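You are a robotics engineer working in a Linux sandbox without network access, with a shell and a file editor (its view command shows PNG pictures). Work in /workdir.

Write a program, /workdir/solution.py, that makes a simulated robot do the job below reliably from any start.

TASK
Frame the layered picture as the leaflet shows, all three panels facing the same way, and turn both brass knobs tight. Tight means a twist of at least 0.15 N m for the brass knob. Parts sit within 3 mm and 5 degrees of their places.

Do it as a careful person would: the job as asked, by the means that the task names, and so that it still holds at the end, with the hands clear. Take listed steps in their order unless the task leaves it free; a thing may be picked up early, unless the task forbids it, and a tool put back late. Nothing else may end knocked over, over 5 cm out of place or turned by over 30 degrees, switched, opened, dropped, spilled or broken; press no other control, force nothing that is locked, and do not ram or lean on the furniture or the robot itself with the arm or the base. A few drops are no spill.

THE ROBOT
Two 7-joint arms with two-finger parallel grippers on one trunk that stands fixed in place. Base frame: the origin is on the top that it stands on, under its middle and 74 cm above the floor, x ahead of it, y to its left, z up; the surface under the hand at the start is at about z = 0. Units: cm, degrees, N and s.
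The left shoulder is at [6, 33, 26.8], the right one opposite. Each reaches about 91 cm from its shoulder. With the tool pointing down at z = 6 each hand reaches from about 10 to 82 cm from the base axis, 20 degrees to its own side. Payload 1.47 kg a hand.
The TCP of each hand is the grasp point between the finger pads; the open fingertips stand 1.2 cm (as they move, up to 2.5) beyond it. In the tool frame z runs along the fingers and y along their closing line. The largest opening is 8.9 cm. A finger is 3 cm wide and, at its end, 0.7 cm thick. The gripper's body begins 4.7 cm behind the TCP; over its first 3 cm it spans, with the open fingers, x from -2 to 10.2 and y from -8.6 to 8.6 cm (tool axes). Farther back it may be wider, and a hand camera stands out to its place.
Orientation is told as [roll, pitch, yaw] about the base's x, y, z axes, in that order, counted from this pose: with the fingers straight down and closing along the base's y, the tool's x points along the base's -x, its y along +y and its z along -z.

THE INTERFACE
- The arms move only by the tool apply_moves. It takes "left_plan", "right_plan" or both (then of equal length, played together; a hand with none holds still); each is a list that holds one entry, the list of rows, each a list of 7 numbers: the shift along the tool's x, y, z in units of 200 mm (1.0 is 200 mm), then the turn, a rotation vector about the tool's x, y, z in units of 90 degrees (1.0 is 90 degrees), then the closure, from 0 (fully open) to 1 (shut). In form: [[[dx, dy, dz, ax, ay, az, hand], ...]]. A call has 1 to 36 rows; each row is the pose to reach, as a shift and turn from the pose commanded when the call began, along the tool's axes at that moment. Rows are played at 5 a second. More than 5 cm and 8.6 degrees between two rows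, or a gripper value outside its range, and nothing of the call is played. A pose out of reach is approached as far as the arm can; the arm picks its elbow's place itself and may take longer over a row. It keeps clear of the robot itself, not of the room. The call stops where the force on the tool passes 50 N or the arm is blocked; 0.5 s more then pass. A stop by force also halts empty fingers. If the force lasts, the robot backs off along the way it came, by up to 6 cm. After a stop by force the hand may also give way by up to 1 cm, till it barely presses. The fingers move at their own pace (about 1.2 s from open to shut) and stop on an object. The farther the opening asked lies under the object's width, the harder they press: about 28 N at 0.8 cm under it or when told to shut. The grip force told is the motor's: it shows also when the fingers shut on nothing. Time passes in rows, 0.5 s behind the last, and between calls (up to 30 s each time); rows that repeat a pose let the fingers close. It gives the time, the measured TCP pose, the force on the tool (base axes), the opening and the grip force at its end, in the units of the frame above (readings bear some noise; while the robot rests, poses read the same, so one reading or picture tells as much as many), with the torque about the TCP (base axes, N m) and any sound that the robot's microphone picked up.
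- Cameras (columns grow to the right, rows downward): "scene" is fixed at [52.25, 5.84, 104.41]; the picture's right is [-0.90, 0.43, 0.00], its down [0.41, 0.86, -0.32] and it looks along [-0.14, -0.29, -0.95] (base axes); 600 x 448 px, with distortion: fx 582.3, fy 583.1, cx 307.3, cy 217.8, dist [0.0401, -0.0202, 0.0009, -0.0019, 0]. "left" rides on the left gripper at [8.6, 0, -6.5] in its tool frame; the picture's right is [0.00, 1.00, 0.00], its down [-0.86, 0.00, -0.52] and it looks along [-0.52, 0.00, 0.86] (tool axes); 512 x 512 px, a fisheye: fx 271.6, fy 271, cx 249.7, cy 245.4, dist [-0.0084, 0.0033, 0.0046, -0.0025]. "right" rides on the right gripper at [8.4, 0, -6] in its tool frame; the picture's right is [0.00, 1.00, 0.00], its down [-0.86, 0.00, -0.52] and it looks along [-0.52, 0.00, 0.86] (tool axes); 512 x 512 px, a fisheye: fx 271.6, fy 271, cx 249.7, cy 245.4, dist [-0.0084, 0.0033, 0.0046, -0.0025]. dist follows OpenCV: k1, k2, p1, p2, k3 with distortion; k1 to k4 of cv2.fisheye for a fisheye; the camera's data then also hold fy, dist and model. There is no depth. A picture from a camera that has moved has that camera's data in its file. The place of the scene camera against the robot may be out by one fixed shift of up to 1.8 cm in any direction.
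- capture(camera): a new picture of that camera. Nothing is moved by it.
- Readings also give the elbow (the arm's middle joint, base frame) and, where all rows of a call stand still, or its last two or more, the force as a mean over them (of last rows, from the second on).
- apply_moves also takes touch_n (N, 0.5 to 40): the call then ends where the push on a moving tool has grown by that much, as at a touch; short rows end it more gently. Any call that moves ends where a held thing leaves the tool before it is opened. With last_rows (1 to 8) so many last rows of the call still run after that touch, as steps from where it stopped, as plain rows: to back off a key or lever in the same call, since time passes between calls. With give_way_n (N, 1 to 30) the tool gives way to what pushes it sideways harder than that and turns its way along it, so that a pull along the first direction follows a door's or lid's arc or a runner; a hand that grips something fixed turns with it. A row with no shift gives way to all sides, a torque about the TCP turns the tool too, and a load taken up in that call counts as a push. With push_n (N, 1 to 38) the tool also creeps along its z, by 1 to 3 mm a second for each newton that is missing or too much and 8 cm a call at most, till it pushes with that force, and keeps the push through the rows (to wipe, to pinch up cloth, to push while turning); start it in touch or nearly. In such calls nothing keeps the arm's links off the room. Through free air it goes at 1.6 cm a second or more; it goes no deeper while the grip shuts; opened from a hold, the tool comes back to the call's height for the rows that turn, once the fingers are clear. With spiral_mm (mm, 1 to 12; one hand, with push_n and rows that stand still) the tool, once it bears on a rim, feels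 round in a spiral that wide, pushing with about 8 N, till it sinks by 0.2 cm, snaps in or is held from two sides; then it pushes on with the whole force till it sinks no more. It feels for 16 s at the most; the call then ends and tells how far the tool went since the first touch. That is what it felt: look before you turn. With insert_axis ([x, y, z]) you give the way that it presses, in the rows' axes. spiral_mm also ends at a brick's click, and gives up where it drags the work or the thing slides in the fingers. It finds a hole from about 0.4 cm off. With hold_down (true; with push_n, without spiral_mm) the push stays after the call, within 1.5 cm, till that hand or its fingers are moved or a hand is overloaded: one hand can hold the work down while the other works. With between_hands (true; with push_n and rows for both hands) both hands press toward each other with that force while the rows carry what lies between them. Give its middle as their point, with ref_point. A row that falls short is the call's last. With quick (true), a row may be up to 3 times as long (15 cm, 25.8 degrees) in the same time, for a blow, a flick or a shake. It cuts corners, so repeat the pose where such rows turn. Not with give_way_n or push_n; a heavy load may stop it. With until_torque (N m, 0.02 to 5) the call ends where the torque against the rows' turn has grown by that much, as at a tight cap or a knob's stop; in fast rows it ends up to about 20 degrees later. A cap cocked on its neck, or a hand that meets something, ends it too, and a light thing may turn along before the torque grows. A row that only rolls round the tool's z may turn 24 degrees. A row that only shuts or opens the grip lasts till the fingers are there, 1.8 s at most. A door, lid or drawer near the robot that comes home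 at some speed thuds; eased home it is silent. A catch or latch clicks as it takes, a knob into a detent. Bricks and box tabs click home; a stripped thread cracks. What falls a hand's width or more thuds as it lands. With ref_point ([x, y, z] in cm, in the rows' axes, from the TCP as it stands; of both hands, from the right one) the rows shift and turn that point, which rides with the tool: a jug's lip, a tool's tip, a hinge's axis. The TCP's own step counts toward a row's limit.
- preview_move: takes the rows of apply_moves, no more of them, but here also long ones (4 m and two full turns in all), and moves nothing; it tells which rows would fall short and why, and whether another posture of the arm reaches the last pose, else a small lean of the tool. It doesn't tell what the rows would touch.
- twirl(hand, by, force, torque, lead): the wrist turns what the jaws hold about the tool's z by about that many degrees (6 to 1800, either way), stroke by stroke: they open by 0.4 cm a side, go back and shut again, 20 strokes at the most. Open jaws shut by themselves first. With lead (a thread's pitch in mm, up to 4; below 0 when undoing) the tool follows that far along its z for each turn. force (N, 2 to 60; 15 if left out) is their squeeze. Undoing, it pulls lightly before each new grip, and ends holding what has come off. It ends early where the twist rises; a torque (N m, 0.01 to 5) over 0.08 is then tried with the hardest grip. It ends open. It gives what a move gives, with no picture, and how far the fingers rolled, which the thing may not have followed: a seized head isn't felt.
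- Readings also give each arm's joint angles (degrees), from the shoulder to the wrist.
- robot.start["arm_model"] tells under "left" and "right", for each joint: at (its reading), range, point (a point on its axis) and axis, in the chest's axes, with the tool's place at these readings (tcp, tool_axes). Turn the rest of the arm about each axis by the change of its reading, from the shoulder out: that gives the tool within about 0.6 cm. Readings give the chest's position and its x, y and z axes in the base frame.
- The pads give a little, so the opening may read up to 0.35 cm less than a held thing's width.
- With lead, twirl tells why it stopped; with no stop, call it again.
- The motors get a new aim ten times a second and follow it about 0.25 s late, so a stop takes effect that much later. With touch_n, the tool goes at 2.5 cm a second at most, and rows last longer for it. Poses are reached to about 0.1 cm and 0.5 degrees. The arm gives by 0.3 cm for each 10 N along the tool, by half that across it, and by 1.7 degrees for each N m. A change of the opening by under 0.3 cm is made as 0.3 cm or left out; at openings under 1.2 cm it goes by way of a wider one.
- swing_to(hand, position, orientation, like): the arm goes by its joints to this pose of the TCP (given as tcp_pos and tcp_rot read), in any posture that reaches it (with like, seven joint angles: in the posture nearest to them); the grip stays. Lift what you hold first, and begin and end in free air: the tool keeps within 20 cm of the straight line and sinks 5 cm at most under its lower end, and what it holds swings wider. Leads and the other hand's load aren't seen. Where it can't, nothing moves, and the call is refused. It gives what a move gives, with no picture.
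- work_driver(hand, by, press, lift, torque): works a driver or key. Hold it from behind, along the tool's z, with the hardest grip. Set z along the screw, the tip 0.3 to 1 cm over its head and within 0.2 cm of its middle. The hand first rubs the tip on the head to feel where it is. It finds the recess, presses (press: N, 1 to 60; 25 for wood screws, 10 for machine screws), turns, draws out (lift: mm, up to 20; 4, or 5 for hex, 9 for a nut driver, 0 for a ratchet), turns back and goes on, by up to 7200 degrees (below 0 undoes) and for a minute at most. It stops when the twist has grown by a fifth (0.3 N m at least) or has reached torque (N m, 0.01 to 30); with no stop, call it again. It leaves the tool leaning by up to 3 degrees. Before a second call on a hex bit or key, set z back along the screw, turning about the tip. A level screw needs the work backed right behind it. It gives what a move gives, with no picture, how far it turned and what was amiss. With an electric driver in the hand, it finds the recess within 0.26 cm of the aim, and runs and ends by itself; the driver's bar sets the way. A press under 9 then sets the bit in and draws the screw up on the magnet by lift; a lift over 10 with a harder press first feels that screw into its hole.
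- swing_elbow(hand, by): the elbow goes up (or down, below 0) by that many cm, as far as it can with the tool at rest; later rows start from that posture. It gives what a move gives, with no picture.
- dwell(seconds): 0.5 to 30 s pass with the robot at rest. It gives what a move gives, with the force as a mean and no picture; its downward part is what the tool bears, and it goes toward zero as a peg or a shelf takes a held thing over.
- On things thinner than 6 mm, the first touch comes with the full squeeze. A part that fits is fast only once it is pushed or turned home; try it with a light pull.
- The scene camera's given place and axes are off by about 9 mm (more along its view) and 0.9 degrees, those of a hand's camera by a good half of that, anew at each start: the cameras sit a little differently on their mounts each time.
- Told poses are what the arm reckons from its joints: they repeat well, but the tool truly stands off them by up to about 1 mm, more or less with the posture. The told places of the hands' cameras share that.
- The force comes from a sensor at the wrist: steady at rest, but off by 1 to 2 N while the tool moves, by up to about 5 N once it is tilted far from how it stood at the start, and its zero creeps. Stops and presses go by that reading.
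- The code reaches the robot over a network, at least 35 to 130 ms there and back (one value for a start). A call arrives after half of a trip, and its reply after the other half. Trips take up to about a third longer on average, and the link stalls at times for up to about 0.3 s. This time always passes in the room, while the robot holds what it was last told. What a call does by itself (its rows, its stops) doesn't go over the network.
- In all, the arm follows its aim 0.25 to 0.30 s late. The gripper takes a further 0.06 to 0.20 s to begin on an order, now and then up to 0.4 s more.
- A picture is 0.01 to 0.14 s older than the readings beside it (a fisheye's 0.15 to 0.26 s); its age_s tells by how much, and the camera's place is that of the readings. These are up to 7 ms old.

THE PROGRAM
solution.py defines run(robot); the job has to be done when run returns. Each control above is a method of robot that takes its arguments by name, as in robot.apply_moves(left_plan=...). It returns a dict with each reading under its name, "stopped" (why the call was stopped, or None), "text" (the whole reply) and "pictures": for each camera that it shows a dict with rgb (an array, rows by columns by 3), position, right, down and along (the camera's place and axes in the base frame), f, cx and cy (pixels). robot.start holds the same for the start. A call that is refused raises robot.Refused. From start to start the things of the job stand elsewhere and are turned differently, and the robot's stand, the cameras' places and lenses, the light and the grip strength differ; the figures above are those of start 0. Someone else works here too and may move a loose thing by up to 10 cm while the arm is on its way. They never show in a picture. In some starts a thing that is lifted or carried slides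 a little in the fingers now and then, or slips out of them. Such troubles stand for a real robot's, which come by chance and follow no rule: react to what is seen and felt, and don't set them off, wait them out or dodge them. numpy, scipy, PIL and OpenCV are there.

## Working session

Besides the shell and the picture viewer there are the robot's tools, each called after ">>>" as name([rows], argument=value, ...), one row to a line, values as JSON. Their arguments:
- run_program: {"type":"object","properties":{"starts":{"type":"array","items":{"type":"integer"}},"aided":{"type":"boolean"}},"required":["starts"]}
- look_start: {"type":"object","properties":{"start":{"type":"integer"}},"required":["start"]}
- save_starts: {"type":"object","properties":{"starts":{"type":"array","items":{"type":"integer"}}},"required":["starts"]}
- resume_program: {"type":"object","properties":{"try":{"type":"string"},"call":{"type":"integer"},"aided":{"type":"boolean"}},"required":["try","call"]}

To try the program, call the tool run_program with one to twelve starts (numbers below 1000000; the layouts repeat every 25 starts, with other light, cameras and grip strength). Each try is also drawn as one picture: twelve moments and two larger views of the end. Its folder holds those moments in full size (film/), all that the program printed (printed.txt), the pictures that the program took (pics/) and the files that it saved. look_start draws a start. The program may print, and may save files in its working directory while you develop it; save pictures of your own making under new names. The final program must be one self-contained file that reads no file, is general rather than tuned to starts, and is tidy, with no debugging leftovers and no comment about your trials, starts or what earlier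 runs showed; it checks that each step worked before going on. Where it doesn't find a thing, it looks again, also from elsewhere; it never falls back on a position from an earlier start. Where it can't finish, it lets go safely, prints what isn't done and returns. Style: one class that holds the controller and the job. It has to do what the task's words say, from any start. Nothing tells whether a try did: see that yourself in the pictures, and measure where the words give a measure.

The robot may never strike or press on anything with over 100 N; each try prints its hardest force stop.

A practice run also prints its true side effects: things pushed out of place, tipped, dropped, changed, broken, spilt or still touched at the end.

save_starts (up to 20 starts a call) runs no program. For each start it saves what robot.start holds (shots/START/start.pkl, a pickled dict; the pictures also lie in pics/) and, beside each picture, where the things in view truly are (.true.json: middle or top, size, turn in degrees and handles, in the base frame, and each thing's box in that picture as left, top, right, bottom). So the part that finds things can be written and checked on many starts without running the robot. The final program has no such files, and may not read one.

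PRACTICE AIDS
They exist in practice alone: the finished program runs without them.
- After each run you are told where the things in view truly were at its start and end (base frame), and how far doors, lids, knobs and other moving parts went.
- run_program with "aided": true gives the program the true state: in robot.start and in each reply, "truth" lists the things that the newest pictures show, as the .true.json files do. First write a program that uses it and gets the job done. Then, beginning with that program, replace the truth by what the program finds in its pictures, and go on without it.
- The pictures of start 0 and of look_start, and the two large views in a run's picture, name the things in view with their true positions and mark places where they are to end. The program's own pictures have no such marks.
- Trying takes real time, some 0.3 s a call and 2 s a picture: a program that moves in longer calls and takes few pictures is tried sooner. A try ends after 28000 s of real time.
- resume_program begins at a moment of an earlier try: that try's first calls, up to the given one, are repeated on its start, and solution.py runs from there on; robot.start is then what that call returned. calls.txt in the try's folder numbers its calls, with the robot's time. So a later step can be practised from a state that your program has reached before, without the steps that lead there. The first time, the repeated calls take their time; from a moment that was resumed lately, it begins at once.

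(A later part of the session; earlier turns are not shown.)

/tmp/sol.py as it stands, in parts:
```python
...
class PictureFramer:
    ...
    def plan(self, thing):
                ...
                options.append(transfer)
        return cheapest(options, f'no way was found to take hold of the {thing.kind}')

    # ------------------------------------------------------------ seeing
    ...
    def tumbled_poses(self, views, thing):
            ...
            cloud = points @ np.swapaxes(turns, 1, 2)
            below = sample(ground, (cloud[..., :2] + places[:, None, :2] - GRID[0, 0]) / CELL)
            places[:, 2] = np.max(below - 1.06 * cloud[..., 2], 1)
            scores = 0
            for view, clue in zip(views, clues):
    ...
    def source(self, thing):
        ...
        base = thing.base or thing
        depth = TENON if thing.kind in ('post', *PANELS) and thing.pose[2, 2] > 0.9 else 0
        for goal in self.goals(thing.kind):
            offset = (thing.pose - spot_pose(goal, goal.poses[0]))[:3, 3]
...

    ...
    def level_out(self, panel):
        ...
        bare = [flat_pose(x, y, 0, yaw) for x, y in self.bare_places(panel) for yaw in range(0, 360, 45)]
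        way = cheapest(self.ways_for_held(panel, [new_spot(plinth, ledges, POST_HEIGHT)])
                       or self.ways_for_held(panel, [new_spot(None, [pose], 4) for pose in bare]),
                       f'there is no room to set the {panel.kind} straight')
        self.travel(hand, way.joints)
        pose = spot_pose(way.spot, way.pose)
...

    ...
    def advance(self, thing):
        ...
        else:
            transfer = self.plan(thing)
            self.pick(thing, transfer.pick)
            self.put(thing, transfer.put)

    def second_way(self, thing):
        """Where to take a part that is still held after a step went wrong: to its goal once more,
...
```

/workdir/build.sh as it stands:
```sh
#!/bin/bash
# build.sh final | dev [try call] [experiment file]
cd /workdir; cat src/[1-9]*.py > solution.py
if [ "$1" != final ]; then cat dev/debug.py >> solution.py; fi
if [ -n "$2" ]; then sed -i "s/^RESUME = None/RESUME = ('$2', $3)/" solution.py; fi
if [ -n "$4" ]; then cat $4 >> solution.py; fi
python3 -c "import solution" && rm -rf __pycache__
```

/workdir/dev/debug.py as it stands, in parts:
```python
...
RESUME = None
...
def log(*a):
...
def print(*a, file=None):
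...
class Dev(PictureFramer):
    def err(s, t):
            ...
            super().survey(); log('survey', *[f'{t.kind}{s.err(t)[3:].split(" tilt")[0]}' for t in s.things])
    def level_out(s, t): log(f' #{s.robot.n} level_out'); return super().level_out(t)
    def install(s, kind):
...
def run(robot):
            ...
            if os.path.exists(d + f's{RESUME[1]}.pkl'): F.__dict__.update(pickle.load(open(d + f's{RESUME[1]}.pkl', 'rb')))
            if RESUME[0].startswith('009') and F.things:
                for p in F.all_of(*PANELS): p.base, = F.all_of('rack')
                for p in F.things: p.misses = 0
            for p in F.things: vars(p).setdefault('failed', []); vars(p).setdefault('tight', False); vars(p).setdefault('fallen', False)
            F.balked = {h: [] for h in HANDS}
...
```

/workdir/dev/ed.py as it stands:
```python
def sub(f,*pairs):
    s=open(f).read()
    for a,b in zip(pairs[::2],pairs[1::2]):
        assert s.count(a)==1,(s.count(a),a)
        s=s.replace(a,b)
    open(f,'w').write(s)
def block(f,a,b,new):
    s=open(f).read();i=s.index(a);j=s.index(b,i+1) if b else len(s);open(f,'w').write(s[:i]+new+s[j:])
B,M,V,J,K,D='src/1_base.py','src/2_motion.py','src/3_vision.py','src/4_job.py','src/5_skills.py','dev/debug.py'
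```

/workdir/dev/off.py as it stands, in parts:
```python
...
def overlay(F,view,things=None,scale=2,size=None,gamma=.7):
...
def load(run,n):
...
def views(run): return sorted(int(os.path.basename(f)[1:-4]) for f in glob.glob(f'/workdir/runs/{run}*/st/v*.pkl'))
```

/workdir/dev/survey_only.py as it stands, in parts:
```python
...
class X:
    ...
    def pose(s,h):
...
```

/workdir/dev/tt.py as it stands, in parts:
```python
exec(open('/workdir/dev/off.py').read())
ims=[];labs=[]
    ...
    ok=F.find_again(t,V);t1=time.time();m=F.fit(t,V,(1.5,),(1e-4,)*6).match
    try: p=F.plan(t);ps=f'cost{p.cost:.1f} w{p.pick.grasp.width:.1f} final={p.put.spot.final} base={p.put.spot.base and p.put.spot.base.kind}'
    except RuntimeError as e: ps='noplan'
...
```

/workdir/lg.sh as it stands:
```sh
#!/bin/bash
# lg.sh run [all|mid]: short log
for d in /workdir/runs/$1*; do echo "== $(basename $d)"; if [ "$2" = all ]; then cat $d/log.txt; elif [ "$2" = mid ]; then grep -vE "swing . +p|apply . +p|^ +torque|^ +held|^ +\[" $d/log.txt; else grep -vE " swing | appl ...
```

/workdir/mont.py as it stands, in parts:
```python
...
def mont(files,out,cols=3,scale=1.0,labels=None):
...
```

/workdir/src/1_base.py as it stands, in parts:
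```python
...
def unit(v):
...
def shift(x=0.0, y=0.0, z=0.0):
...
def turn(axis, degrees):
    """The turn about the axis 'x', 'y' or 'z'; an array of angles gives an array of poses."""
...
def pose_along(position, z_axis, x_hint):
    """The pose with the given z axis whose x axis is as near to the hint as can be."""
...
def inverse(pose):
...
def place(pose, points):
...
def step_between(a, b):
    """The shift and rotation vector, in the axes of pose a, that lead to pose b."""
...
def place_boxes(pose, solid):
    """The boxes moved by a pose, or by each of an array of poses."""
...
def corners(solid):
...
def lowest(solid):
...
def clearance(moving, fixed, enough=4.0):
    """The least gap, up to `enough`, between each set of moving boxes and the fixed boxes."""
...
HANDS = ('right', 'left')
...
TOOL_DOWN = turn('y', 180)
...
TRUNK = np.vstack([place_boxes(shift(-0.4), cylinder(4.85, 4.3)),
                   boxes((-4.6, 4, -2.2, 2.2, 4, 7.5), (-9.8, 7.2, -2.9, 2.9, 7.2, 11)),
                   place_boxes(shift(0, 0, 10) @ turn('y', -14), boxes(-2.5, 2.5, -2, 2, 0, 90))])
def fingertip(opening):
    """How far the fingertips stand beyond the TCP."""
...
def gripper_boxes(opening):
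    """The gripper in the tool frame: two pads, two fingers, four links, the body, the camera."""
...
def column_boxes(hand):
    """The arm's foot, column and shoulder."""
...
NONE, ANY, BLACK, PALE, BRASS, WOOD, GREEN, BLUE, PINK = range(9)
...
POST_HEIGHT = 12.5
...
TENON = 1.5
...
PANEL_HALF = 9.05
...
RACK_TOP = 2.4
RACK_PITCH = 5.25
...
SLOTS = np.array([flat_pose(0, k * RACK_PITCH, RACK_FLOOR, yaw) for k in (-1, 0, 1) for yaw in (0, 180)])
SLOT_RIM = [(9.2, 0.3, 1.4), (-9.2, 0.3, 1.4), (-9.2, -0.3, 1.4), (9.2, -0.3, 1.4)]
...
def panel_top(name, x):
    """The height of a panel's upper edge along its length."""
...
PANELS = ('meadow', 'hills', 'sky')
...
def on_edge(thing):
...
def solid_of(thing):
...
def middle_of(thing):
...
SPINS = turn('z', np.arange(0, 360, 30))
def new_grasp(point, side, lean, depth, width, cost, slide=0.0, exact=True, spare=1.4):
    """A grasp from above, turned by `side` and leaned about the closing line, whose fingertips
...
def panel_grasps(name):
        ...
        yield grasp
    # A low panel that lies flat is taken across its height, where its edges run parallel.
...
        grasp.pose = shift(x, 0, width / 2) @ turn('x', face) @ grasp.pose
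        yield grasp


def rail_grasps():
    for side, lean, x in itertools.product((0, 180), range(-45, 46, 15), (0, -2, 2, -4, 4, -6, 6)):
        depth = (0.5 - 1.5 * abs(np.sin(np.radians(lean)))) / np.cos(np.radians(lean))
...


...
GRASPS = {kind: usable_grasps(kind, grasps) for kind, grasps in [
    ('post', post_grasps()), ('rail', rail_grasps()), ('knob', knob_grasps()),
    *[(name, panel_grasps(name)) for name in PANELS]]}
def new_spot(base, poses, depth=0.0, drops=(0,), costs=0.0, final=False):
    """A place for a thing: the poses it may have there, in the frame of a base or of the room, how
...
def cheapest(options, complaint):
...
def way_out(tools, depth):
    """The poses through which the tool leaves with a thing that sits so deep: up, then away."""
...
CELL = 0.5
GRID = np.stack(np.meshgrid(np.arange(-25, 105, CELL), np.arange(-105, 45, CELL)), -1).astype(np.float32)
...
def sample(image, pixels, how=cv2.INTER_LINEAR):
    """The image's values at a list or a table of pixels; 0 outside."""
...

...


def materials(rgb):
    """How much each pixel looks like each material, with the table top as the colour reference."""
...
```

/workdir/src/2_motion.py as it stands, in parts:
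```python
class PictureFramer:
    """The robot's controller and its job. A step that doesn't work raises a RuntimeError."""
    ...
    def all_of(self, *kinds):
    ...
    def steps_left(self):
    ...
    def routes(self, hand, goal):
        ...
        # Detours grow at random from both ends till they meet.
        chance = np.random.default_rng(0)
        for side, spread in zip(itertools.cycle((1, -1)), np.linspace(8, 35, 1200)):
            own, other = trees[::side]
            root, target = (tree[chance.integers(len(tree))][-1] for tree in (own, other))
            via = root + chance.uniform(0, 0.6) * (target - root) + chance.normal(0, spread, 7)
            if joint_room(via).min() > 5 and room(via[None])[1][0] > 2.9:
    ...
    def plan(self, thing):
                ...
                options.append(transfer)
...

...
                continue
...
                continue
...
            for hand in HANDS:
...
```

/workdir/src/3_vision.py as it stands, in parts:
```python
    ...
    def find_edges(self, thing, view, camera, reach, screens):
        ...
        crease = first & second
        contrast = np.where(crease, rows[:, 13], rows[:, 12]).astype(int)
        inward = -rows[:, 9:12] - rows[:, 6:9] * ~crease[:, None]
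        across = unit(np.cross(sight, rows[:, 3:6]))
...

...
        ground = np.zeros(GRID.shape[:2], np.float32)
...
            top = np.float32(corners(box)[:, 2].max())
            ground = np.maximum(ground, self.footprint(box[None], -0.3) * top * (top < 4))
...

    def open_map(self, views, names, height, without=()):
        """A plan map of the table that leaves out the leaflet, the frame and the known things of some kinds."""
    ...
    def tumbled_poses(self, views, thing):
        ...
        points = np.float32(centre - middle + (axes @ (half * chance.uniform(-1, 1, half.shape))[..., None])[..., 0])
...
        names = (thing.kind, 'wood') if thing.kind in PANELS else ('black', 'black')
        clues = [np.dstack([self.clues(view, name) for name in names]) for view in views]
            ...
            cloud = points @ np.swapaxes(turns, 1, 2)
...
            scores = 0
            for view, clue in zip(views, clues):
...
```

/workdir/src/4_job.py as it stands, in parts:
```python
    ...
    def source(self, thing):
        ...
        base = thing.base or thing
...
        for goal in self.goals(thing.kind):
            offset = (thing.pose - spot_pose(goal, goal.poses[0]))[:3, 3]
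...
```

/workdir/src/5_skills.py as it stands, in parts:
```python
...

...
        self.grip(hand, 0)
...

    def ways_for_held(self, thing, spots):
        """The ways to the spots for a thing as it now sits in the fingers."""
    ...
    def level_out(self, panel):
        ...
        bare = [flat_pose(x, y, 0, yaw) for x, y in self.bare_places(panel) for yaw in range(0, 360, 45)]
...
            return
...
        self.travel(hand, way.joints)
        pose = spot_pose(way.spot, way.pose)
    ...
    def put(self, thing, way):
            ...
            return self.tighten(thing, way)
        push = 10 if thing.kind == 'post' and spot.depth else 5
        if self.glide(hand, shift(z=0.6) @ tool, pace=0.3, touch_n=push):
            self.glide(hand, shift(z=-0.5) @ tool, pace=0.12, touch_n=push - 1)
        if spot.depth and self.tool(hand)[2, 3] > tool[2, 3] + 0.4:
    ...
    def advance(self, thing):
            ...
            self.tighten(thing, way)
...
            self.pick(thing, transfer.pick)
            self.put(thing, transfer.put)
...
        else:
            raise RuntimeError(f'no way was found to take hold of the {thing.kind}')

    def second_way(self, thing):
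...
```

```bash
cd /workdir && cat > /tmp/e.py <<'E'
exec(open('/workdir/dev/ed.py').read())
block(B,"    # A low panel that lies flat is taken","def rail_grasps",'''    # A low panel that lies flat is taken across its height, where its edges run parallel.
    places = {'meadow': (0, -4.5, 4.5), 'hills': (2.5,), 'sky': ()}[name]
    for x, face, side, lean, depth in itertools.product(places, (90, -90), (0, 180), range(-45, 46, 15), (-0.08, 0.05, 0.4, 1)):
        width = panel_top(name, x + np.array([0, 1.2])).max()
        grasp = new_grasp((0, 0, -depth), side, lean, 0, width, 6 + abs(lean) / 15 - 3 * depth,
                          -np.sign(lean) * 1.5, exact=False)
        grasp.pose = shift(x, 0, width / 2) @ turn('x', face) @ grasp.pose
        yield grasp


''')
sub(B,"""        grasp = new_grasp((0, 0, -depth), side, lean, 0, width, 6 + abs(lean) / 15 - 3 * depth,
                          -np.sign(lean) * 1.5, exact=False)""","""        grasp = new_grasp((0, 0, -depth), side, lean, 0, width, 6 + abs(lean) / 15 - 3 * depth, 1.5 * np.sign(lean), False)""")
sub(V,"""        ground = np.zeros(GRID.shape[:2], np.float32)
        for box in np.vstack([solid_of(other) for other in self.things]):
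            top = np.float32(corners(box)[:, 2].max())
            ground = np.maximum(ground, self.footprint(box[None], -0.3) * top * (top < 4))
        names =""","""        ground = self.ground_under(thing)
        names =""",
"""            below = sample(ground, (cloud[..., :2] + places[:, None, :2] - GRID[0, 0]) / CELL)
            places[:, 2] = np.max(below - 1.06 * cloud[..., 2], 1)
""","""            places[:, 2] = np.max(on_map(ground, cloud + places[:, None]) - 1.06 * cloud[..., 2], 1)
""",
"""    def open_map(self""",'''    def ground_under(self, thing):
        """A map of the heights of the table and of the low things that this one may lie on."""
        ground = np.zeros(GRID.shape[:2], np.float32)
        for box in np.vstack([solid_of(other) for other in self.others([thing])]):
            top = np.float32(corners(box)[:, 2].max())
            ground = np.maximum(ground, self.footprint(box[None], -0.3) * top * (top < 4))
        return ground

    def open_map(self''')
sub(B,"""def materials(rgb):""",'''def on_map(plan, points):
    return sample(plan, (points[..., :2] - GRID[0, 0]) / CELL)


def materials(rgb):''')
sub(J,"""        depth = TENON if thing.kind in ('post', *PANELS) and thing.pose[2, 2] > 0.9 else 0
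""","""        depth = TENON if thing.kind in ('post', *PANELS) and thing.pose[2, 2] > 0.9 else OVER_RACK * (thing.kind in PANELS)
""")
sub(B,"RACK_PITCH = 5.25\n","RACK_PITCH = 5.25\nOVER_RACK = 7.0\n")
sub(M,"""        return cheapest(options, f'no way was found to take hold of the {thing.kind}')
""",'''        return min(options, key=lambda option: option.cost, default=None)

    def plan_drag(self, panel):
        """The shortest drag that brings a lying panel to where it can be grasped: the hand, its
        posture above the panel, and the tool's pose on the panel at the start and at the end."""
        ground, middle, obstacles = self.ground_under(panel), middle_of(panel), self.obstacles('right', [panel])
        level = pose_along(middle * (1, 1, 0), panel.pose[2, 1] * Z, panel.pose[:3, 0]) @ turn('x', 90)
        level = level @ shift(*-place(inverse(panel.pose), middle))
        points = place(panel.pose, [(x, 0, z) for x in np.linspace(-7.5, 7.5, 5) for z in (1.2, panel_top(panel.kind, x) - 1.2)])
        grasps = [grasp for grasp in GRASPS[panel.kind] if grasp.width > 1]
        for distance, bearing in itertools.product(range(3, 24, 2), self.all_of('rack')[0].pose @ SPINS):
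            path = np.array([shift(*(k * bearing[:3, 0])) for k in range(distance + 2)])
            gaps = clearance(place_boxes(path, solid_of(panel)), np.vstack([obstacles, column_boxes('right')]))
            tracks = points + path[:, None, :3, 3]
            below = on_map(ground, tracks)
            backed = points[np.all(points[:, 2] - below < 1, 0)]
            if gaps.min() < min(gaps[0], 0) - 0.25 or not len(backed) or on_map(np.float32(self.bare), tracks[-1]).max() < 1:
                continue
            spot = new_spot(None, [shift(z=below[-2].max() + 0.2) @ path[-2] @ level], OVER_RACK)
            if not any(self.ways(panel, spot, hand, grasps) for hand in HANDS):
                continue
            presses = [new_grasp(point + 0.2 * Z, yaw, lean, 0, 0, abs(lean) / 10, 1.5 * np.sign(lean))
                       for point in backed for yaw in range(0, 360, 20) for lean in range(-40, 41, 20)]
            tools = np.array([press.pose for press in presses])
            for hand in HANDS:
                stages = [*way_out(path[-1] @ tools, OVER_RACK)[::-1], path[-1] @ tools, tools, *way_out(tools, OVER_RACK)]
                costs, postures = self.postures(hand, stages, gripper_boxes(0), self.obstacles(hand, [panel]), 0.15)
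                k = np.argmin(costs + [press.cost for press in presses])
                if costs[k] < np.inf:
                    return hand, postures[k], tools[k], path[-1] @ tools[k]
        raise RuntimeError(f'no way was found to take hold of the {panel.kind}')
''')
sub(K,"""        else:
            transfer = self.plan(thing)
            self.pick(thing, transfer.pick)
            self.put(thing, transfer.put)
""","""        elif transfer := self.plan(thing):
            self.pick(thing, transfer.pick)
            self.put(thing, transfer.put)
        elif thing.kind in PANELS and not on_edge(thing):
            self.drag(thing)
        else:
            raise RuntimeError(f'no way was found to take hold of the {thing.kind}')
""",
"""    def ways_for_held(self""",'''    def drag(self, panel):
        """Presses the shut fingers on a lying panel and draws it out to where there is room for them."""
        hand, posture, start, end = self.plan_drag(panel)
        self.grip(hand, 0)
        self.travel(hand, posture)
        if self.glide(hand, shift(z=1) @ start, pace=0.5, touch_n=5):
            self.glide(hand, shift(z=-1) @ start, pace=0.12, touch_n=3)
            panel.pose, panel.fallen = end @ inverse(start) @ panel.pose, True
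            self.glide(hand, end @ inverse(start) @ self.commanded(hand), pace=0.4, push_n=5)
        self.move(hand, *way_out(self.tool(hand), OVER_RACK), pace=2)

    def ways_for_held(self''',
"""        way = cheapest(self.ways_for_held(panel, [new_spot(plinth, ledges, POST_HEIGHT)])
                       or self.ways_for_held(panel, [new_spot(None, [pose], 4) for pose in bare]),
                       f'there is no room to set the {panel.kind} straight')
""","""        ways = (self.ways_for_held(panel, [new_spot(plinth, ledges, POST_HEIGHT)])
                or self.ways_for_held(panel, [new_spot(None, [pose], 4) for pose in bare]))
        if not ways:
            return
        way = min(ways, key=lambda way: way.cost)
""")
E
python3 /tmp/e.py && ./build.sh final && python3 --version && ./lg.sh 035_start605 | sed -n '/slipped/,$p' | head -8 && cat > t9.py <<'E'
exec(open('/workdir/dev/off.py').read())
print([round(lowest(place_boxes(g.pose,gripper_boxes(0))),2) for g in [new_grasp((0,0,0),0,l,0,0,0,1.5*np.sign(l)) for l in (-40,0,40)]])
def show(F,t):
    t0=time.time();p=F.plan(t)
    if p: ps=f'cost{p.cost:.1f} w{p.pick.grasp.width:.1f} final={p.put.spot.final} base={p.put.spot.base and p.put.spot.base.kind}'
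    else:
        try: h,q,a,b=F.plan_drag(t);ps=f'drag {h} {q.round()} {a[:3,3]} z{a[:3,2]} {(b-a)[:3,3]}'
        except RuntimeError: ps='noplan'
    print(t.kind,middle_of(t),ps,round(time.time()-t0),flush=True)
F,v=load('035_start605',views('035_start605')[-2]);show(F,F.all_of('meadow')[0])
for k in ('407/meadow','503/hills','503/meadow','524/hills','524/meadow'):
    c='/tmp/c_'+k.replace('/','')+'.pkl'
    st,t=pickle.load(open(c,'rb'));F=PictureFramer(Dummy);F.__dict__.update(st);show(F,t)
E
python3 t9.py
```

```text
Python 3.13.15
!! Trying again: the meadow slipped out of the fingers.
 #191 find_again meadow 2 [19.95 -21.1 2.56] 
 #204 examine meadow m0.45 lead0.0 [19.98 -21.04 2.58] 
!! Trying again: no way was found to take hold of the meadow.
 #216 examine meadow m0.43 lead0.0 [19.99 -21.05 2.57] 
!! Trying again: no way was found to take hold of the meadow.
 #228 examine meadow m0.41 lead0.0 [19.97 -21.06 2.59] 
!! Trying again: no way was found to take hold of the meadow.
[np.float64(0.0), np.float64(0.0), np.float64(0.0)]
meadow [ 19.93 -20.95   2.56] drag right [ -12.  -39.   43.  152. -151.  -61.  149.] [ 16.68 -18.71   5.19] z[-0. -0. -1.] [ 4.81 -6.4  -0.01] 2
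meadow [ 61.45 -43.96   2.33] drag right [-22.  30.   6.  86.  -3.  64. 145.] [ 64.41 -50.96   5.15] z[ 0.  0. -1.] [-1.91  7.77 -0.  ] 3
hills [  8.48 -23.6    2.03] drag right [  35.  -41.   21.  159. -164.  -61.  104.] [  9.47 -20.79   5.78] z[ 0. -0. -1.] [-6.53  4.63  0.  ] 3
meadow [ 50.56 -36.12   0.9 ] cost54.7 w4.6 final=False base=plinth 5
hills [ 11.69 -18.05   2.9 ] drag right [ 105.  -40.  -40.  153.  153.  -63. -134.] [ 18.71 -21.62   5.81] z[-0. -0. -1.] [-2.39  3.21  0.  ] 5
meadow [ 16.77 -19.95   2.64] drag right [  99.  -35.  -30.  155.  160.  -59. -136.] [ 15.7  -20.6    5.29] z[-0. -0. -1.] [ 4.75 -6.44  0.  ] 3
```

```bash
cd /workdir && cat > /tmp/e.py <<'E'
exec(open('/workdir/dev/ed.py').read())
sub(V,"""        contrast = np.where(crease, rows[:, 13], rows[:, 12]).astype(int)
""","""        outline = ANY if thing.kind in PANELS and not on_edge(thing) else rows[:, 12]
        contrast = np.where(crease, rows[:, 13], outline).astype(int)
""")
sub(D,"""            if RESUME[0].startswith('009') and F.things:
                for p in F.all_of(*PANELS): p.base, = F.all_of('rack')
                for p in F.things: p.misses = 0
""","""            elif not os.path.exists(d + f'p{RESUME[1]}.pkl'): F.__dict__.update(pickle.load(open(d + f'v{RESUME[1]}.pkl', 'rb'))[0])
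""",
"""    def level_out(s, t)""","""    def drag(s, t): log(f' #{s.robot.n} drag'); super().drag(t); log(f' #{s.robot.n} dragged', s.err(t))
    def level_out(s, t)""")
E
python3 /tmp/e.py; cat > dev/e8.py <<'E'
def experiment(F):
    t = F.next_of(F.steps_left()[0])
    for _ in range(6):
        try: F.advance(t)
        except RuntimeError as e: print(e)
        if t.done: break
E
./build.sh dev 035_start605 204 dev/e8.py; sed -n 203,206p runs/035_start605/calls.txt | cut -c1-120; ls runs/035_start605/st/v204.pkl
```

```text
203 321.8 s dwell
204 321.9 s capture
205 324.8 s swing_to
206 325.9 s dwell
runs/035_start605/st/v204.pkl
```

>>> resume_program(try="035_start605", call=204, aided=true)

```text
start 605: the program ran to its end; ended at 613 s after 133 calls; force stops 0; side effects: none; picture: runs/036_start605/film.png
truly, at the start (base frame, cm): picture plinth middle [34.1, -39.9, 1.4], turned -147.0 degrees; frame post middle [61.2, -73.3, 1.8], turned 153.0 degrees; frame post middle [63.7, -53.1, 8.3], turned -55.0 degrees; frame rail middle [44.4, -68.6, 1.6], turned -29.0 degrees; meadow panel middle [18.3, -22.3, 3.7], turned -53.0 degrees; hills panel middle [14.1, -25.4, 5.4], turned -53.0 degrees; sky panel middle [22.5, -19.1, 7.2], turned -53.0 degrees; brass knob middle [71.8, -67.3, 2.0], turned -174.0 degrees; brass knob middle [56.0, -63.1, 2.0], turned 77.0 degrees; leaflet middle [47.1, -7.8, 13.3], turned -38.0 degrees; panel rack middle [18.3, -22.3, 1.2], turned -53.0 degrees
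truly, at the end (base frame, cm): picture plinth middle [34.1, -39.9, 1.4], turned -147.0 degrees; frame post middle [26.1, -45.1, 9.6], turned -147.0 degrees; frame post middle [42.0, -34.8, 9.6], turned 33.0 degrees; frame rail middle [44.4, -68.6, 1.6], turned -29.0 degrees; meadow panel middle [21.1, -22.8, 2.6], turned -53.0 degrees; hills panel middle [14.2, -25.6, 5.4], turned -53.0 degrees; sky panel middle [23.0, -19.0, 7.2], turned -53.0 degrees; brass knob middle [71.8, -67.3, 2.0], turned -174.0 degrees; brass knob middle [56.0, -63.1, 2.0], turned 77.0 degrees; panel rack middle [18.4, -22.5, 1.2], turned -53.0 degrees; leaflet middle [47.1, -7.8, 13.3], turned -38.0 degrees
```

```bash
cd /workdir && ./lg.sh 036 mid | head -50; cat runs/036*/printed.txt | head
```

```text
== 036_start605
 #210 examine meadow m0.58 lead0.0 [19.95 -20.94 2.64] err[-.25 -.04 .04] tilt 90.5/90
 #210 drag
 #215 t344 apply r {'touch_n': 5} p[16.71 -18.7 6.32] F[.2 0 -.1] w0.0 
 #216 t347 apply r {'touch_n': 3} p[16.74 -18.68 5.24] F[.3 0 .1] w0.0 STOP row 10: touch
 #217 t351 apply r {'push_n': 5} p[21.53 -25.08 5.22] F[-.7 2.1 3.9] w0.0 
 #218 dragged err[3.35 -4.83 .03] tilt 90.5/90
 #226 find_again meadow 2 [21.11 -22.61 2.78] err[-.29 -.11 .18] tilt 87.6/90
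 #233 examine meadow m0.74 lead0.0 [21.12 -22.68 2.72] err[-.28 -.18 .12] tilt 89.7/90
 #233 drag
 #238 t394 apply r {'touch_n': 5} p[20.09 -23.43 6.37] F[.3 0 0] w0.0 
 #239 t397 apply r {'touch_n': 3} p[20.14 -23.43 5.24] F[.1 .2 .3] w0.0 STOP row 11: touch
 #240 t400 apply r {'push_n': 5} p[20.68 -27.3 5.21] F[-.1 4.5 7.4] w0.0 
 #241 dragged err[.3 -4.05 .12] tilt 89.7/90
 #249 find_again meadow 2 [21.03 -22.73 2.73] err[-.27 -.13 .13] tilt 90.2/90
 #256 examine meadow m0.76 lead0.0 [21.03 -22.81 2.72] err[-.27 -.21 .12] tilt 89.8/90
 #256 drag
 #260 t444 apply r {'touch_n': 5} p[20 -23.6 6.34] F[0 .1 -.1] w0.0 
 #261 t447 apply r {'touch_n': 3} p[20.08 -23.55 5.24] F[.3 .2 .2] w0.0 STOP row 12: touch
 #262 t450 apply r {'push_n': 5} p[20.53 -27.55 5.22] F[-.3 2.5 4.2] w0.0 
 #263 dragged err[.22 -4.18 .12] tilt 89.8/90
 #271 find_again meadow 2 [21.07 -22.81 2.7] err[-.23 -.21 .1] tilt 90.3/90
 #279 examine meadow m0.66 lead0.0 [21.05 -22.8 2.64] err[-.25 -.2 .04] tilt 89.9/90
 #279 drag
 #284 t497 apply r {'touch_n': 5} p[20.04 -23.58 6.25] F[.2 .1 -.4] w0.0 
 #285 t500 apply r {'touch_n': 3} p[20.03 -23.54 5.21] F[.2 .3 -.1] w0.0 STOP row 11: touch
 #286 t502 apply r {'push_n': 5} p[20.55 -27.37 5.24] F[.2 3.1 2.4] w0.0 
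 #287 dragged err[.34 -4.07 .03] tilt 89.9/90
 #296 find_again meadow 2 [21.06 -22.9 2.68] err[-.14 -.2 .08] tilt 89.4/90
 #304 examine meadow m0.67 lead0.0 [21.03 -22.86 2.64] err[-.17 -.16 .04] tilt 89.9/90
 #304 drag
 #309 t552 apply r {'touch_n': 5} p[20.05 -23.58 6.35] F[.3 .4 -.3] w0.0 
 #310 t554 apply r {'touch_n': 3} p[20.05 -23.54 5.25] F[.2 .3 .1] w0.0 STOP row 11: touch
 #311 t557 apply r {'push_n': 5} p[20.5 -27.43 5.25] F[-.2 2.8 3.6] w0.0 
 #312 dragged err[.31 -4.03 .04] tilt 89.9/90
 #321 find_again meadow 2 [21. -22.93 2.71] err[-.2 -.13 .11] tilt 89.3/90
 #329 examine meadow m0.66 lead0.0 [20.98 -22.94 2.64] err[-.22 -.14 .04] tilt 89.9/90
 #329 drag
 #334 t606 apply r {'touch_n': 5} p[20 -23.7 6.29] F[.4 .4 -.4] w0.0 
 #335 t608 apply r {'touch_n': 3} p[20.04 -23.65 5.24] F[.5 .8 -.1] w0.0 STOP row 11: touch
 #336 t611 apply r {'push_n': 5} p[20.45 -27.59 5.24] F[-.7 3.2 4.2] w0.0 
 #337 dragged err[.36 -4.11 .03] tilt 89.9/90
```

```bash
cd /workdir && cat > /tmp/e.py <<'E'
exec(open('/workdir/dev/ed.py').read())
block(M,"    def plan_drag(self",None,'''    def plan_push(self, panel):
        """The shortest push on an edge that brings a lying panel to where it can be grasped: the hand,
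        its posture above the edge, and the tool's poses at the start and at the end."""
        ground, middle = self.ground_under(panel), middle_of(panel)
        level = pose_along(middle * (1, 1, 0), panel.pose[2, 1] * Z, panel.pose[:3, 0]) @ turn('x', 90)
        level = level @ shift(*-place(inverse(panel.pose), middle))
        fixed = np.vstack([TRUNK, self.wall, *map(column_boxes, HANDS), *map(solid_of, self.others([panel]))])
        grasps, height = [grasp for grasp in GRASPS[panel.kind] if grasp.width > 1], panel_top(panel.kind, -1.5)
        sides = [(PANEL_HALF * X + height / 2 * Z, -X), (-PANEL_HALF * X + height / 2 * Z, X), (0 * Z, Z), (height * Z, -Z)]
        for askew, distance, (rim, inward) in itertools.product((0, -20, 20), range(3, 24, 2), sides):
            ahead = unit(place(turn('z', askew), level[:3, :3] @ inward))
            path = np.array([shift(*(k * ahead)) for k in range(distance + 2)])
            gaps = clearance(place_boxes(path, solid_of(panel)), fixed)
            end = place(path[-2], solid_of(panel)[:, :3])
            if gaps.min() < min(gaps[0], 0) - 0.7 or on_map(np.float32(self.table), end + 6 * ahead).min() < 1:
                continue
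            spot = new_spot(None, [shift(z=on_map(ground, end).max() + 0.2) @ path[-2] @ level], OVER_RACK)
            if not any(self.ways(panel, spot, hand, grasps) for hand in HANDS):
                continue
            point = place(panel.pose, rim)
            point[2] = max(on_map(ground, point + path[:, :3, 3]).max() + 0.15, point[2] - 1)
            pushes = [new_grasp(point, yaw + np.degrees(np.arctan2(ahead[1], ahead[0])), lean, 0, 0,
                                abs(lean) / 10 + abs(yaw % 180 - 90) / 90 + 2 * (yaw % 90 > 0), 1.5 * np.sign(lean))
                      for yaw in range(0, 360, 15) for lean in range(-45, 46, 15)]
            first, last = np.array([shift(*(-2.5 * ahead)), path[-1]])[:, None] @ [push.pose for push in pushes]
            stages = [*way_out(last, OVER_RACK)[::-1], last, first, *way_out(first, OVER_RACK)]
            for hand in HANDS:
                costs, postures = self.postures(hand, stages, gripper_boxes(0), self.obstacles(hand, [panel]), 0.1)
                k = np.argmin(costs + [push.cost for push in pushes])
                if costs[k] < np.inf:
                    return hand, postures[k], first[k], last[k]
        raise RuntimeError(f'no way was found to take hold of the {panel.kind}')
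''')
block(K,"    def drag(self","    def ways_for_held",'''    def push(self, panel):
        """Pushes a lying panel with the shut fingers to where there is room for them."""
        hand, posture, start, end = self.plan_push(panel)
        self.grip(hand, 0)
        self.travel(hand, posture)
        if self.glide(hand, shift(z=1) @ start, pace=0.5, touch_n=4):
            if not self.glide(hand, start, pace=0.1, touch_n=2):
                self.glide(hand, shift(z=0.1) @ self.tool(hand))
            panel.pose, panel.fallen = shift(*(0.6 * (end - start)[:2, 3])) @ panel.pose, True
            self.glide(hand, end @ inverse(start) @ self.commanded(hand), pace=0.3, touch_n=2.5)
        self.move(hand, *way_out(self.tool(hand), OVER_RACK), pace=1)

''')
sub(K,"self.drag(thing)","self.push(thing)","push = 10 if","force = 10 if","touch_n=push)","touch_n=force)","touch_n=push - 1","touch_n=force - 1")
sub(D,"def drag(s, t): log(f' #{s.robot.n} drag'); super().drag(t); log(f' #{s.robot.n} dragged'","def push(s, t): log(f' #{s.robot.n} push'); super().push(t); log(f' #{s.robot.n} pushed'")
sub('t9.py','plan_drag','plan_push')
E
python3 /tmp/e.py && ./build.sh dev 035_start605 204 dev/e8.py && python3 t9.py
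```

```text
[np.float64(0.0), np.float64(0.0), np.float64(0.0)]
meadow [ 19.93 -20.95   2.56] drag right [   4.  -44.   52.  148. -148.  -53.   15.] [ 14.63 -11.02   5.32] z[ 0.25  0.08 -0.97] [ 2.49 -8.13  0.  ] 9
meadow [ 61.45 -43.96   2.33] drag right [ 10.  41. -12.  68.   1. 101. -14.] [ 58.55 -32.77   5.41] z[-0.49 -0.12 -0.87] [  2.45 -10.21   0.  ] 1
hills [  8.48 -23.6    2.03] drag right [  90.  -59.  -48.  157.  -30.  104. -159.] [ 19.04 -27.81   5.4 ] z[-0.31 -0.39 -0.87] [-15.13   6.57   0.  ] 2
meadow [ 50.56 -36.12   0.9 ] cost54.7 w4.6 final=False base=plinth 3
hills [ 11.69 -18.05   2.9 ] drag right [ 80. -41. -32. 158. 156. -61. 114.] [ 19.04 -26.8    5.03] z[ 0. -0. -1.] [-4.37  4.81  0.  ] 1
meadow [ 16.77 -19.95   2.64] drag right [ 104.  -19.   -8.  147.  158.  -48. -100.] [11.54 -9.61  5.31] z[ 0.22  0.14 -0.97] [ 4.44 -7.25  0.  ] 2
```

```bash
cd /workdir && cat > t8.py <<'E'
exec(open('/workdir/dev/off.py').read())
F,v=load('035_start605',views('035_start605')[-2]);t=F.all_of('meadow')[0]
R=inverse(F.all_of('rack')[0].pose)
for p in F.all_of(*PANELS): print(p.kind,step_between(inverse(R),p.pose),place(R,middle_of(p)))
P=F.postures
def post(hand,st,g,o,m):
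    r=P(hand,st,g,o,m)
    if len(st)==6 and hand=='right': print(place(R,st[3][3,:3,3]),place(R,st[2][3,:3,3]),[int((clearance(place_boxes(s,g),o)>m).sum()) for s in st],[int((P(hand,[s],g,o,m)[0]<np.inf).sum()) for s in st],(r[0]<np.inf).sum())
    return r
F.postures=post;F.plan_push(t)
E
python3 t8.py | head -30
```

```text
sky [   0.03   -5.26    1.      0.02   -0.18 -179.96] [ 0.03 -5.24  7.2 ]
hills [   0.06    5.24    1.     -0.      0.62 -179.98] [-0.07  5.21  5.38]
meadow [   0.11    0.34    2.62    0.8  -128.95  125.07] [ 0.11 -2.11  2.54]
[11.67 -2.21  4.99] [ 1.17 -2.24  4.99] [168, 141, 8, 38, 160, 168] [145, 121, 1, 32, 151, 154] 0
[-11.43  -2.26   5.  ] [ 1.07 -2.24  4.99] [168, 141, 8, 32, 160, 165] [146, 122, 1, 28, 147, 155] 0
[11.67 -2.21  4.99] [-0.83 -2.24  4.99] [168, 143, 7, 38, 160, 168] [145, 123, 0, 32, 151, 154] 0
[-11.43  -2.26   5.  ] [ 3.07 -2.23  4.99] [168, 142, 8, 32, 160, 165] [147, 122, 1, 28, 147, 155] 0
[11.67 -2.21  4.99] [-2.83 -2.24  5.  ] [168, 142, 7, 38, 160, 168] [148, 124, 0, 32, 151, 154] 0
[-11.43  -2.26   5.  ] [ 5.07 -2.23  4.99] [168, 142, 9, 32, 160, 165] [149, 122, 2, 28, 147, 155] 0
[11.67 -2.21  4.99] [-4.83 -2.25  5.  ] [168, 137, 8, 38, 160, 168] [146, 121, 1, 32, 151, 154] 0
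[-11.43  -2.26   5.  ] [ 7.07 -2.22  4.99] [168, 142, 11, 32, 160, 165] [152, 124, 4, 28, 147, 155] 0
[11.67 -2.21  4.99] [-6.83 -2.25  5.  ] [168, 137, 11, 38, 160, 168] [150, 121, 4, 32, 151, 154] 0
[11.67 -2.21  4.99] [-8.83 -2.26  5.  ] [168, 138, 14, 38, 160, 168] [152, 122, 9, 32, 151, 154] 0
[11.67 -2.21  4.99] [-10.83  -2.26   5.  ] [165, 161, 28, 38, 160, 168] [155, 145, 23, 32, 151, 154] 0
[11.67 -2.21  4.99] [-12.83  -2.26   5.  ] [164, 157, 38, 38, 160, 168] [154, 146, 35, 32, 151, 154] 0
[11.67 -2.21  4.99] [-14.83  -2.27   5.  ] [161, 152, 68, 38, 160, 168] [153, 144, 66, 32, 151, 154] 0
[11.52 -3.07  4.99] [ 3.52 -0.18  4.99] [168, 165, 10, 38, 160, 168] [136, 133, 6, 34, 147, 154] 3
```

```bash
cd /workdir && cat > /tmp/e.py <<'E'
exec(open('/workdir/dev/ed.py').read())
block(M,"            pushes = [new_grasp(point","            stages = [*way_out(last","""            first = tools.copy()
            first[:, :3, 3] += point + aside[:, None] * np.cross(Z, ahead) - 2.5 * ahead
            last = shift(*((distance + 2.5) * ahead)) @ first
""")
sub(M,"costs + [push.cost for push in pushes]","costs + 2 * np.abs(aside) + 10 * tools[:, 2, 2]",
"""        for askew, distance""","""        chance = np.random.default_rng(0)
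        yaws, leans, rolls, aside = chance.uniform(-1, 1, (4, 1500)) * [[180], [45], [25], [1.5]]
        tools = turn('z', yaws) @ TOOL_DOWN @ turn('y', leans) @ turn('x', rolls) @ shift(z=-fingertip(0))
        tools[:, 2, 3] -= lowest(place_boxes(tools, gripper_boxes(0)))
        for askew, distance""")
E
python3 /tmp/e.py && ./build.sh dev 035_start605 204 dev/e8.py && python3 t9.py
```

```text
[np.float64(0.0), np.float64(0.0), np.float64(0.0)]
meadow [ 19.93 -20.95   2.56] drag right [ 105.  -15.  -17.  143.  164.  -53. -126.] [ 12.67 -11.63   5.2 ] z[ 0.15 -0.02 -0.99] [ 5.72 -7.58  0.  ] 2
meadow [ 61.45 -43.96   2.33] drag right [-5. 20.  7. 99. -2. 68. -7.] [ 59.12 -32.72   5.16] z[-0.12  0.   -0.99] [ 2.21 -9.24  0.  ] 2
hills [  8.48 -23.6    2.03] drag right [ 56. -52.  -9. 165. -18.  88. -62.] [ 19.32 -26.7    5.41] z[-0.07 -0.38 -0.92] [-14.22   6.17   0.  ] 8
meadow [ 50.56 -36.12   0.9 ] cost54.7 w4.6 final=False base=plinth 3
hills [ 11.69 -18.05   2.9 ] drag right [ 62. -19.   2. 154. 161. -62. -33.] [ 18.71 -25.89   5.44] z[ 0.16 -0.35 -0.92] [-3.7   4.07  0.  ] 5
meadow [ 16.77 -19.95   2.64] drag right [  88.  -24.    2.  149.  169.  -44. -126.] [ 10.49 -10.49   5.32] z[ 0.15  0.19 -0.97] [ 3.92 -6.4   0.  ] 2
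```

>>> resume_program(try="035_start605", call=204, aided=true)

```text
start 605: the program ran to its end; ended at 693 s after 183 calls; force stops 0; side effects: none; picture: runs/037_start605/film.png
truly, at the start (base frame, cm): picture plinth middle [34.1, -39.9, 1.4], turned -147.0 degrees; frame post middle [61.2, -73.3, 1.8], turned 153.0 degrees; frame post middle [63.7, -53.1, 8.3], turned -55.0 degrees; frame rail middle [44.4, -68.6, 1.6], turned -29.0 degrees; meadow panel middle [18.3, -22.3, 3.7], turned -53.0 degrees; hills panel middle [14.1, -25.4, 5.4], turned -53.0 degrees; sky panel middle [22.5, -19.1, 7.2], turned -53.0 degrees; brass knob middle [71.8, -67.3, 2.0], turned -174.0 degrees; brass knob middle [56.0, -63.1, 2.0], turned 77.0 degrees; leaflet middle [47.1, -7.8, 13.3], turned -38.0 degrees; panel rack middle [18.3, -22.3, 1.2], turned -53.0 degrees
truly, at the end (base frame, cm): picture plinth middle [34.1, -39.9, 1.4], turned -147.0 degrees; frame post middle [26.1, -45.1, 9.6], turned -147.0 degrees; frame post middle [42.1, -34.7, 9.6], turned 33.0 degrees; frame rail middle [44.4, -68.6, 1.6], turned -29.0 degrees; meadow panel middle [34.9, -41.1, 5.5], turned 33.0 degrees; hills panel middle [14.1, -25.4, 5.4], turned -53.0 degrees; sky panel middle [22.9, -18.8, 7.2], turned -53.0 degrees; brass knob middle [71.8, -67.3, 2.0], turned -174.0 degrees; brass knob middle [56.0, -63.1, 2.0], turned 77.0 degrees; panel rack middle [18.3, -22.3, 1.2], turned -53.0 degrees; leaflet middle [47.1, -7.8, 13.3], turned -38.0 degrees; moulding board middle [57.6, -66.3, 1.3], turned -47.0 degrees
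```

```bash
cd /workdir; ./lg.sh 037 mid | head -70
```

```text
== 037_start605
 #210 examine meadow m0.60 lead0.0 [19.95 -20.93 2.62] err[-.25 -.03 .02] tilt 90.6/90
 #210 push
 #215 t344 apply r {'touch_n': 4} p[12.73 -11.62 6.24] F[.2 0 -.2] w0.0 
 #216 t347 apply r {'touch_n': 2} p[12.73 -11.58 5.23] F[.2 0 -.2] w0.0 
 #217 t352 apply r {'touch_n': 2.5} p[16.1 -16.14 5.28] F[.2 .1 -.1] w0.0 STOP row 21: touch
 #218 pushed err[.95 -1.7 .02] tilt 90.6/90
 #231 find_again meadow 2 [22.18 -23.96 2.57] err[-.22 -.16 -.03] tilt 89.7/90
 #238 examine meadow m0.64 lead0.0 [22.12 -23.8 2.65] err[-.28 0 .05] tilt 90.6/90
 #238 push
 #245 t408 apply r {'touch_n': 4} p[14.81 -14.56 6.11] F[.2 .2 -.1] w0.0 
 #246 t411 apply r {'touch_n': 2} p[14.82 -14.52 5.21] F[.1 0 0] w0.0 
 #247 t413 apply r {'touch_n': 2.5} p[16.17 -16.36 5.21] F[.2 .1 0] w0.0 STOP row 10: touch
 #248 pushed err[1.96 -2.98 .05] tilt 90.6/90
 #256 find_again meadow 2 [22.69 -24.6 2.74] err[-.21 -.2 .14] tilt 89.7/90
 #262 examine meadow m0.66 lead0.0 [22.64 -24.62 2.64] err[-.26 -.22 .04] tilt 89.8/90
 #262 push
 #267 t457 apply r {'touch_n': 4} p[15.28 -15.41 6.23] F[.4 .4 -.2] w0.0 
 #268 t460 apply r {'touch_n': 2} p[15.28 -15.42 5.24] F[.1 .2 -.2] w0.0 
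 #269 t463 apply r {'touch_n': 2.5} p[17.05 -17.79 5.3] F[.2 -.1 -.1] w0.0 STOP row 12: touch
 #270 pushed err[1.27 -2.03 .04] tilt 89.8/90
 #278 find_again meadow 2 [23.25 -25.35 2.73] err[-.15 -.15 .13] tilt 90.5/90
 #286 examine meadow m0.63 lead0.0 [23.23 -25.23 2.61] err[-.17 -.03 .01] tilt 90.7/90
 #286 push
 #290 t508 apply r {'touch_n': 4} p[15.95 -15.88 6.14] F[.2 .3 -.3] w0.0 
 #291 t511 apply r {'touch_n': 2} p[16.05 -15.91 5.21] F[.3 .2 -.4] w0.0 
 #292 t514 apply r {'touch_n': 2.5} p[17.98 -18.42 5.25] F[.3 .3 -.3] w0.0 STOP row 13: touch
 #293 pushed err[.93 -1.46 .01] tilt 90.7/90
 #301 find_again meadow 2 [24.01 -26.65 2.38] err[-.29 -.25 -.22] tilt 88.7/90
 #307 examine meadow m0.71 lead0.0 [24.11 -26.49 2.63] err[-.19 -.09 .03] tilt 90.2/90
 #307 pick meadow right cost5.9 lean45 [16. -18. -35. 149. 16. 83. -149.] grasp [5.09 -1.71 2.28] [-.71 .71 0]
 #312 ref meadow m0.75 seen53 [.1 -.08 -.01 0 0 -.03] err[-.14 -.18 .11] tilt 90.2/90
 #314 t561 apply r {'touch_n': 5} p[27.11 -30.67 4.42] F[.5 .2 -.3] w5.96 
 #316 t567 apply r {'touch_n': 15} p[27.12 -30.71 12.08] F[.3 .2 -.7] w4.51 
 #317 t570 apply r {'touch_n': 10} p[27.14 -30.74 16.11] F[.4 .3 -.8] w4.51 
 #317 put meadow final=False cost25.4 lean45 [-56. -54. -15. 167. 33. 75. -109.]
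 #321 ref meadow m0.50 seen56 [.29 .16 .01 .25 -.02 -1.57] err[-.39 .06 .3] tilt 89.8/90
 #321 ref plinth m0.53 seen21 [0 0 0 0 0 0] err[-.05 -.02 0] tilt .0/0
 #324 ref plinth m0.52 seen50 [-.07 .02 0 0 0 -.05] err[-.12 -.04 0] tilt .0/0
 #326 t579 apply r {'touch_n': 5} p[29.87 -42.38 17.76] F[.2 .3 -.8] w4.51 
 #327 t582 apply r {'touch_n': 4} p[29.87 -42.4 16.71] F[.4 .1 -.6] w4.51 
 #336 examine meadow False m0.18 lead0.0 [34.01 -39.88 15.01] err[-.19 .42 9.01] tilt 90.1/90
 #350 examine plinth m0.44 lead0.0 [34.09 -39.93 1.39] err[-.01 -.03 -.01] tilt .0/0
 #356 find_again meadow 2 [34.06 -40.09 6.12] err[-.14 .21 .12] tilt 89.8/90
 #363 examine meadow m0.56 lead0.0 [34.11 -40.06 6.03] err[-.09 .24 .03] tilt 90.4/90
 #363 pick meadow right cost2.8 lean87 [-32. 44. -21. 88. 31. 138. 119.] grasp [3.25 0 5.6] [-.17 0 -.98]
 #367 ref meadow m0.69 seen57 [-.02 .11 0 0 0 .11] err[-.1 .23 -.08] tilt 90.4/90
 #369 t649 apply r {'touch_n': 5} p[33.12 -44.4 6.95] F[.8 .2 -.1] w1.27 
 #371 t657 apply r {'touch_n': 15} p[33.11 -44.36 19.52] F[.8 .3 -.7] w0.4 
 #372 t660 apply r {'touch_n': 10} p[35.49 -49.87 19.85] F[.8 .5 -.5] w0.4 
 #372 put meadow final=True cost1.8 lean10 [5. -24. -10 134. -10 78. -34.]
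 #376 ref meadow m0.59 seen46 [-.03 .02 0 -.12 0 .24] err[-.01 -.01 -.27] tilt .2/0
 #376 ref plinth m0.82 seen97 [.03 .01 0 -.01 .01 .13] err[.01 -.01 -.01] tilt .0/0
 #379 ref plinth m0.82 seen106 [-.02 0 0 -.01 .01 .04] err[-.01 -.02 -.01] tilt .0/0
 #382 t679 apply r {'touch_n': 2.5} p[37.68 -39.28 19.88] F[.4 .4 -.5] w0.4 
 #383 t687 apply r {'touch_n': 5} p[37.63 -39.26 9.27] F[.4 .4 -.5] w0.4 
 #384 t688 apply r {'touch_n': 5} p[37.64 -39.29 8.99] F[.3 .3 -.5] w0.4 
 #385 t690 apply r {'touch_n': 4} p[37.66 -39.27 8.38] F[.6 .4 0] w0.4 STOP row 8: touch
```

```bash
cd /workdir && cat > t8.py <<'E'
exec(open('/workdir/dev/off.py').read())
ims=[];ns=[n for n in views('037') if n in (321,324,333,360,363,367)]
for n in ns:
    F,v=load('037',n);t=F.all_of('meadow')[0];ims.append(overlay(F,v,[t]+F.all_of('post'),1.1,(420,400)))
mont(ims,'/workdir/v/a.png',3,1,[str(n) for n in ns])
E
python3 t8.py; grep -A1 -E "#(32[2-9]|330) " runs/037*/log.txt | grep -E "held|apply" | cut -c1-130
```

```text
   #322 t576 apply r  p[ 29.94 -42.36  17.85] F[-0.3 -0.4 -1.1] w4.51  
         held err[-0.22  0.26  1.44] tilt 90.1/91
   #325 t578 apply r  p[ 29.82 -42.38  17.85] F[ 0.3 -0.1 -0.5] w4.51  
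         held err[-0.24  0.24  1.45] tilt 90.1/91
   #326 t579 apply r {'touch_n': 5} p[ 29.87 -42.38  17.76] F[ 0.2  0.3 -0.8] w4.51  
         held err[-0.19  0.24  1.46] tilt 90.1/91
   #327 t582 apply r {'touch_n': 4} p[ 29.87 -42.4   16.71] F[ 0.4  0.1 -0.6] w4.51  
         held err[-0.19  0.22  1.51] tilt 90.1/91
   #328 t583 apply r  p[ 29.87 -42.4   16.71] F[ 0.3  0.3 -0.4] w5.92  
   #329 t584 apply r  p[ 26.15 -44.8   21.49] F[ 0.1  0.2 -0.5] w5.92  
   #330 t586 apply r  p[ 26.2  -44.73  26.5 ] F[ 0.4  0.3 -0.7] w5.92  
```

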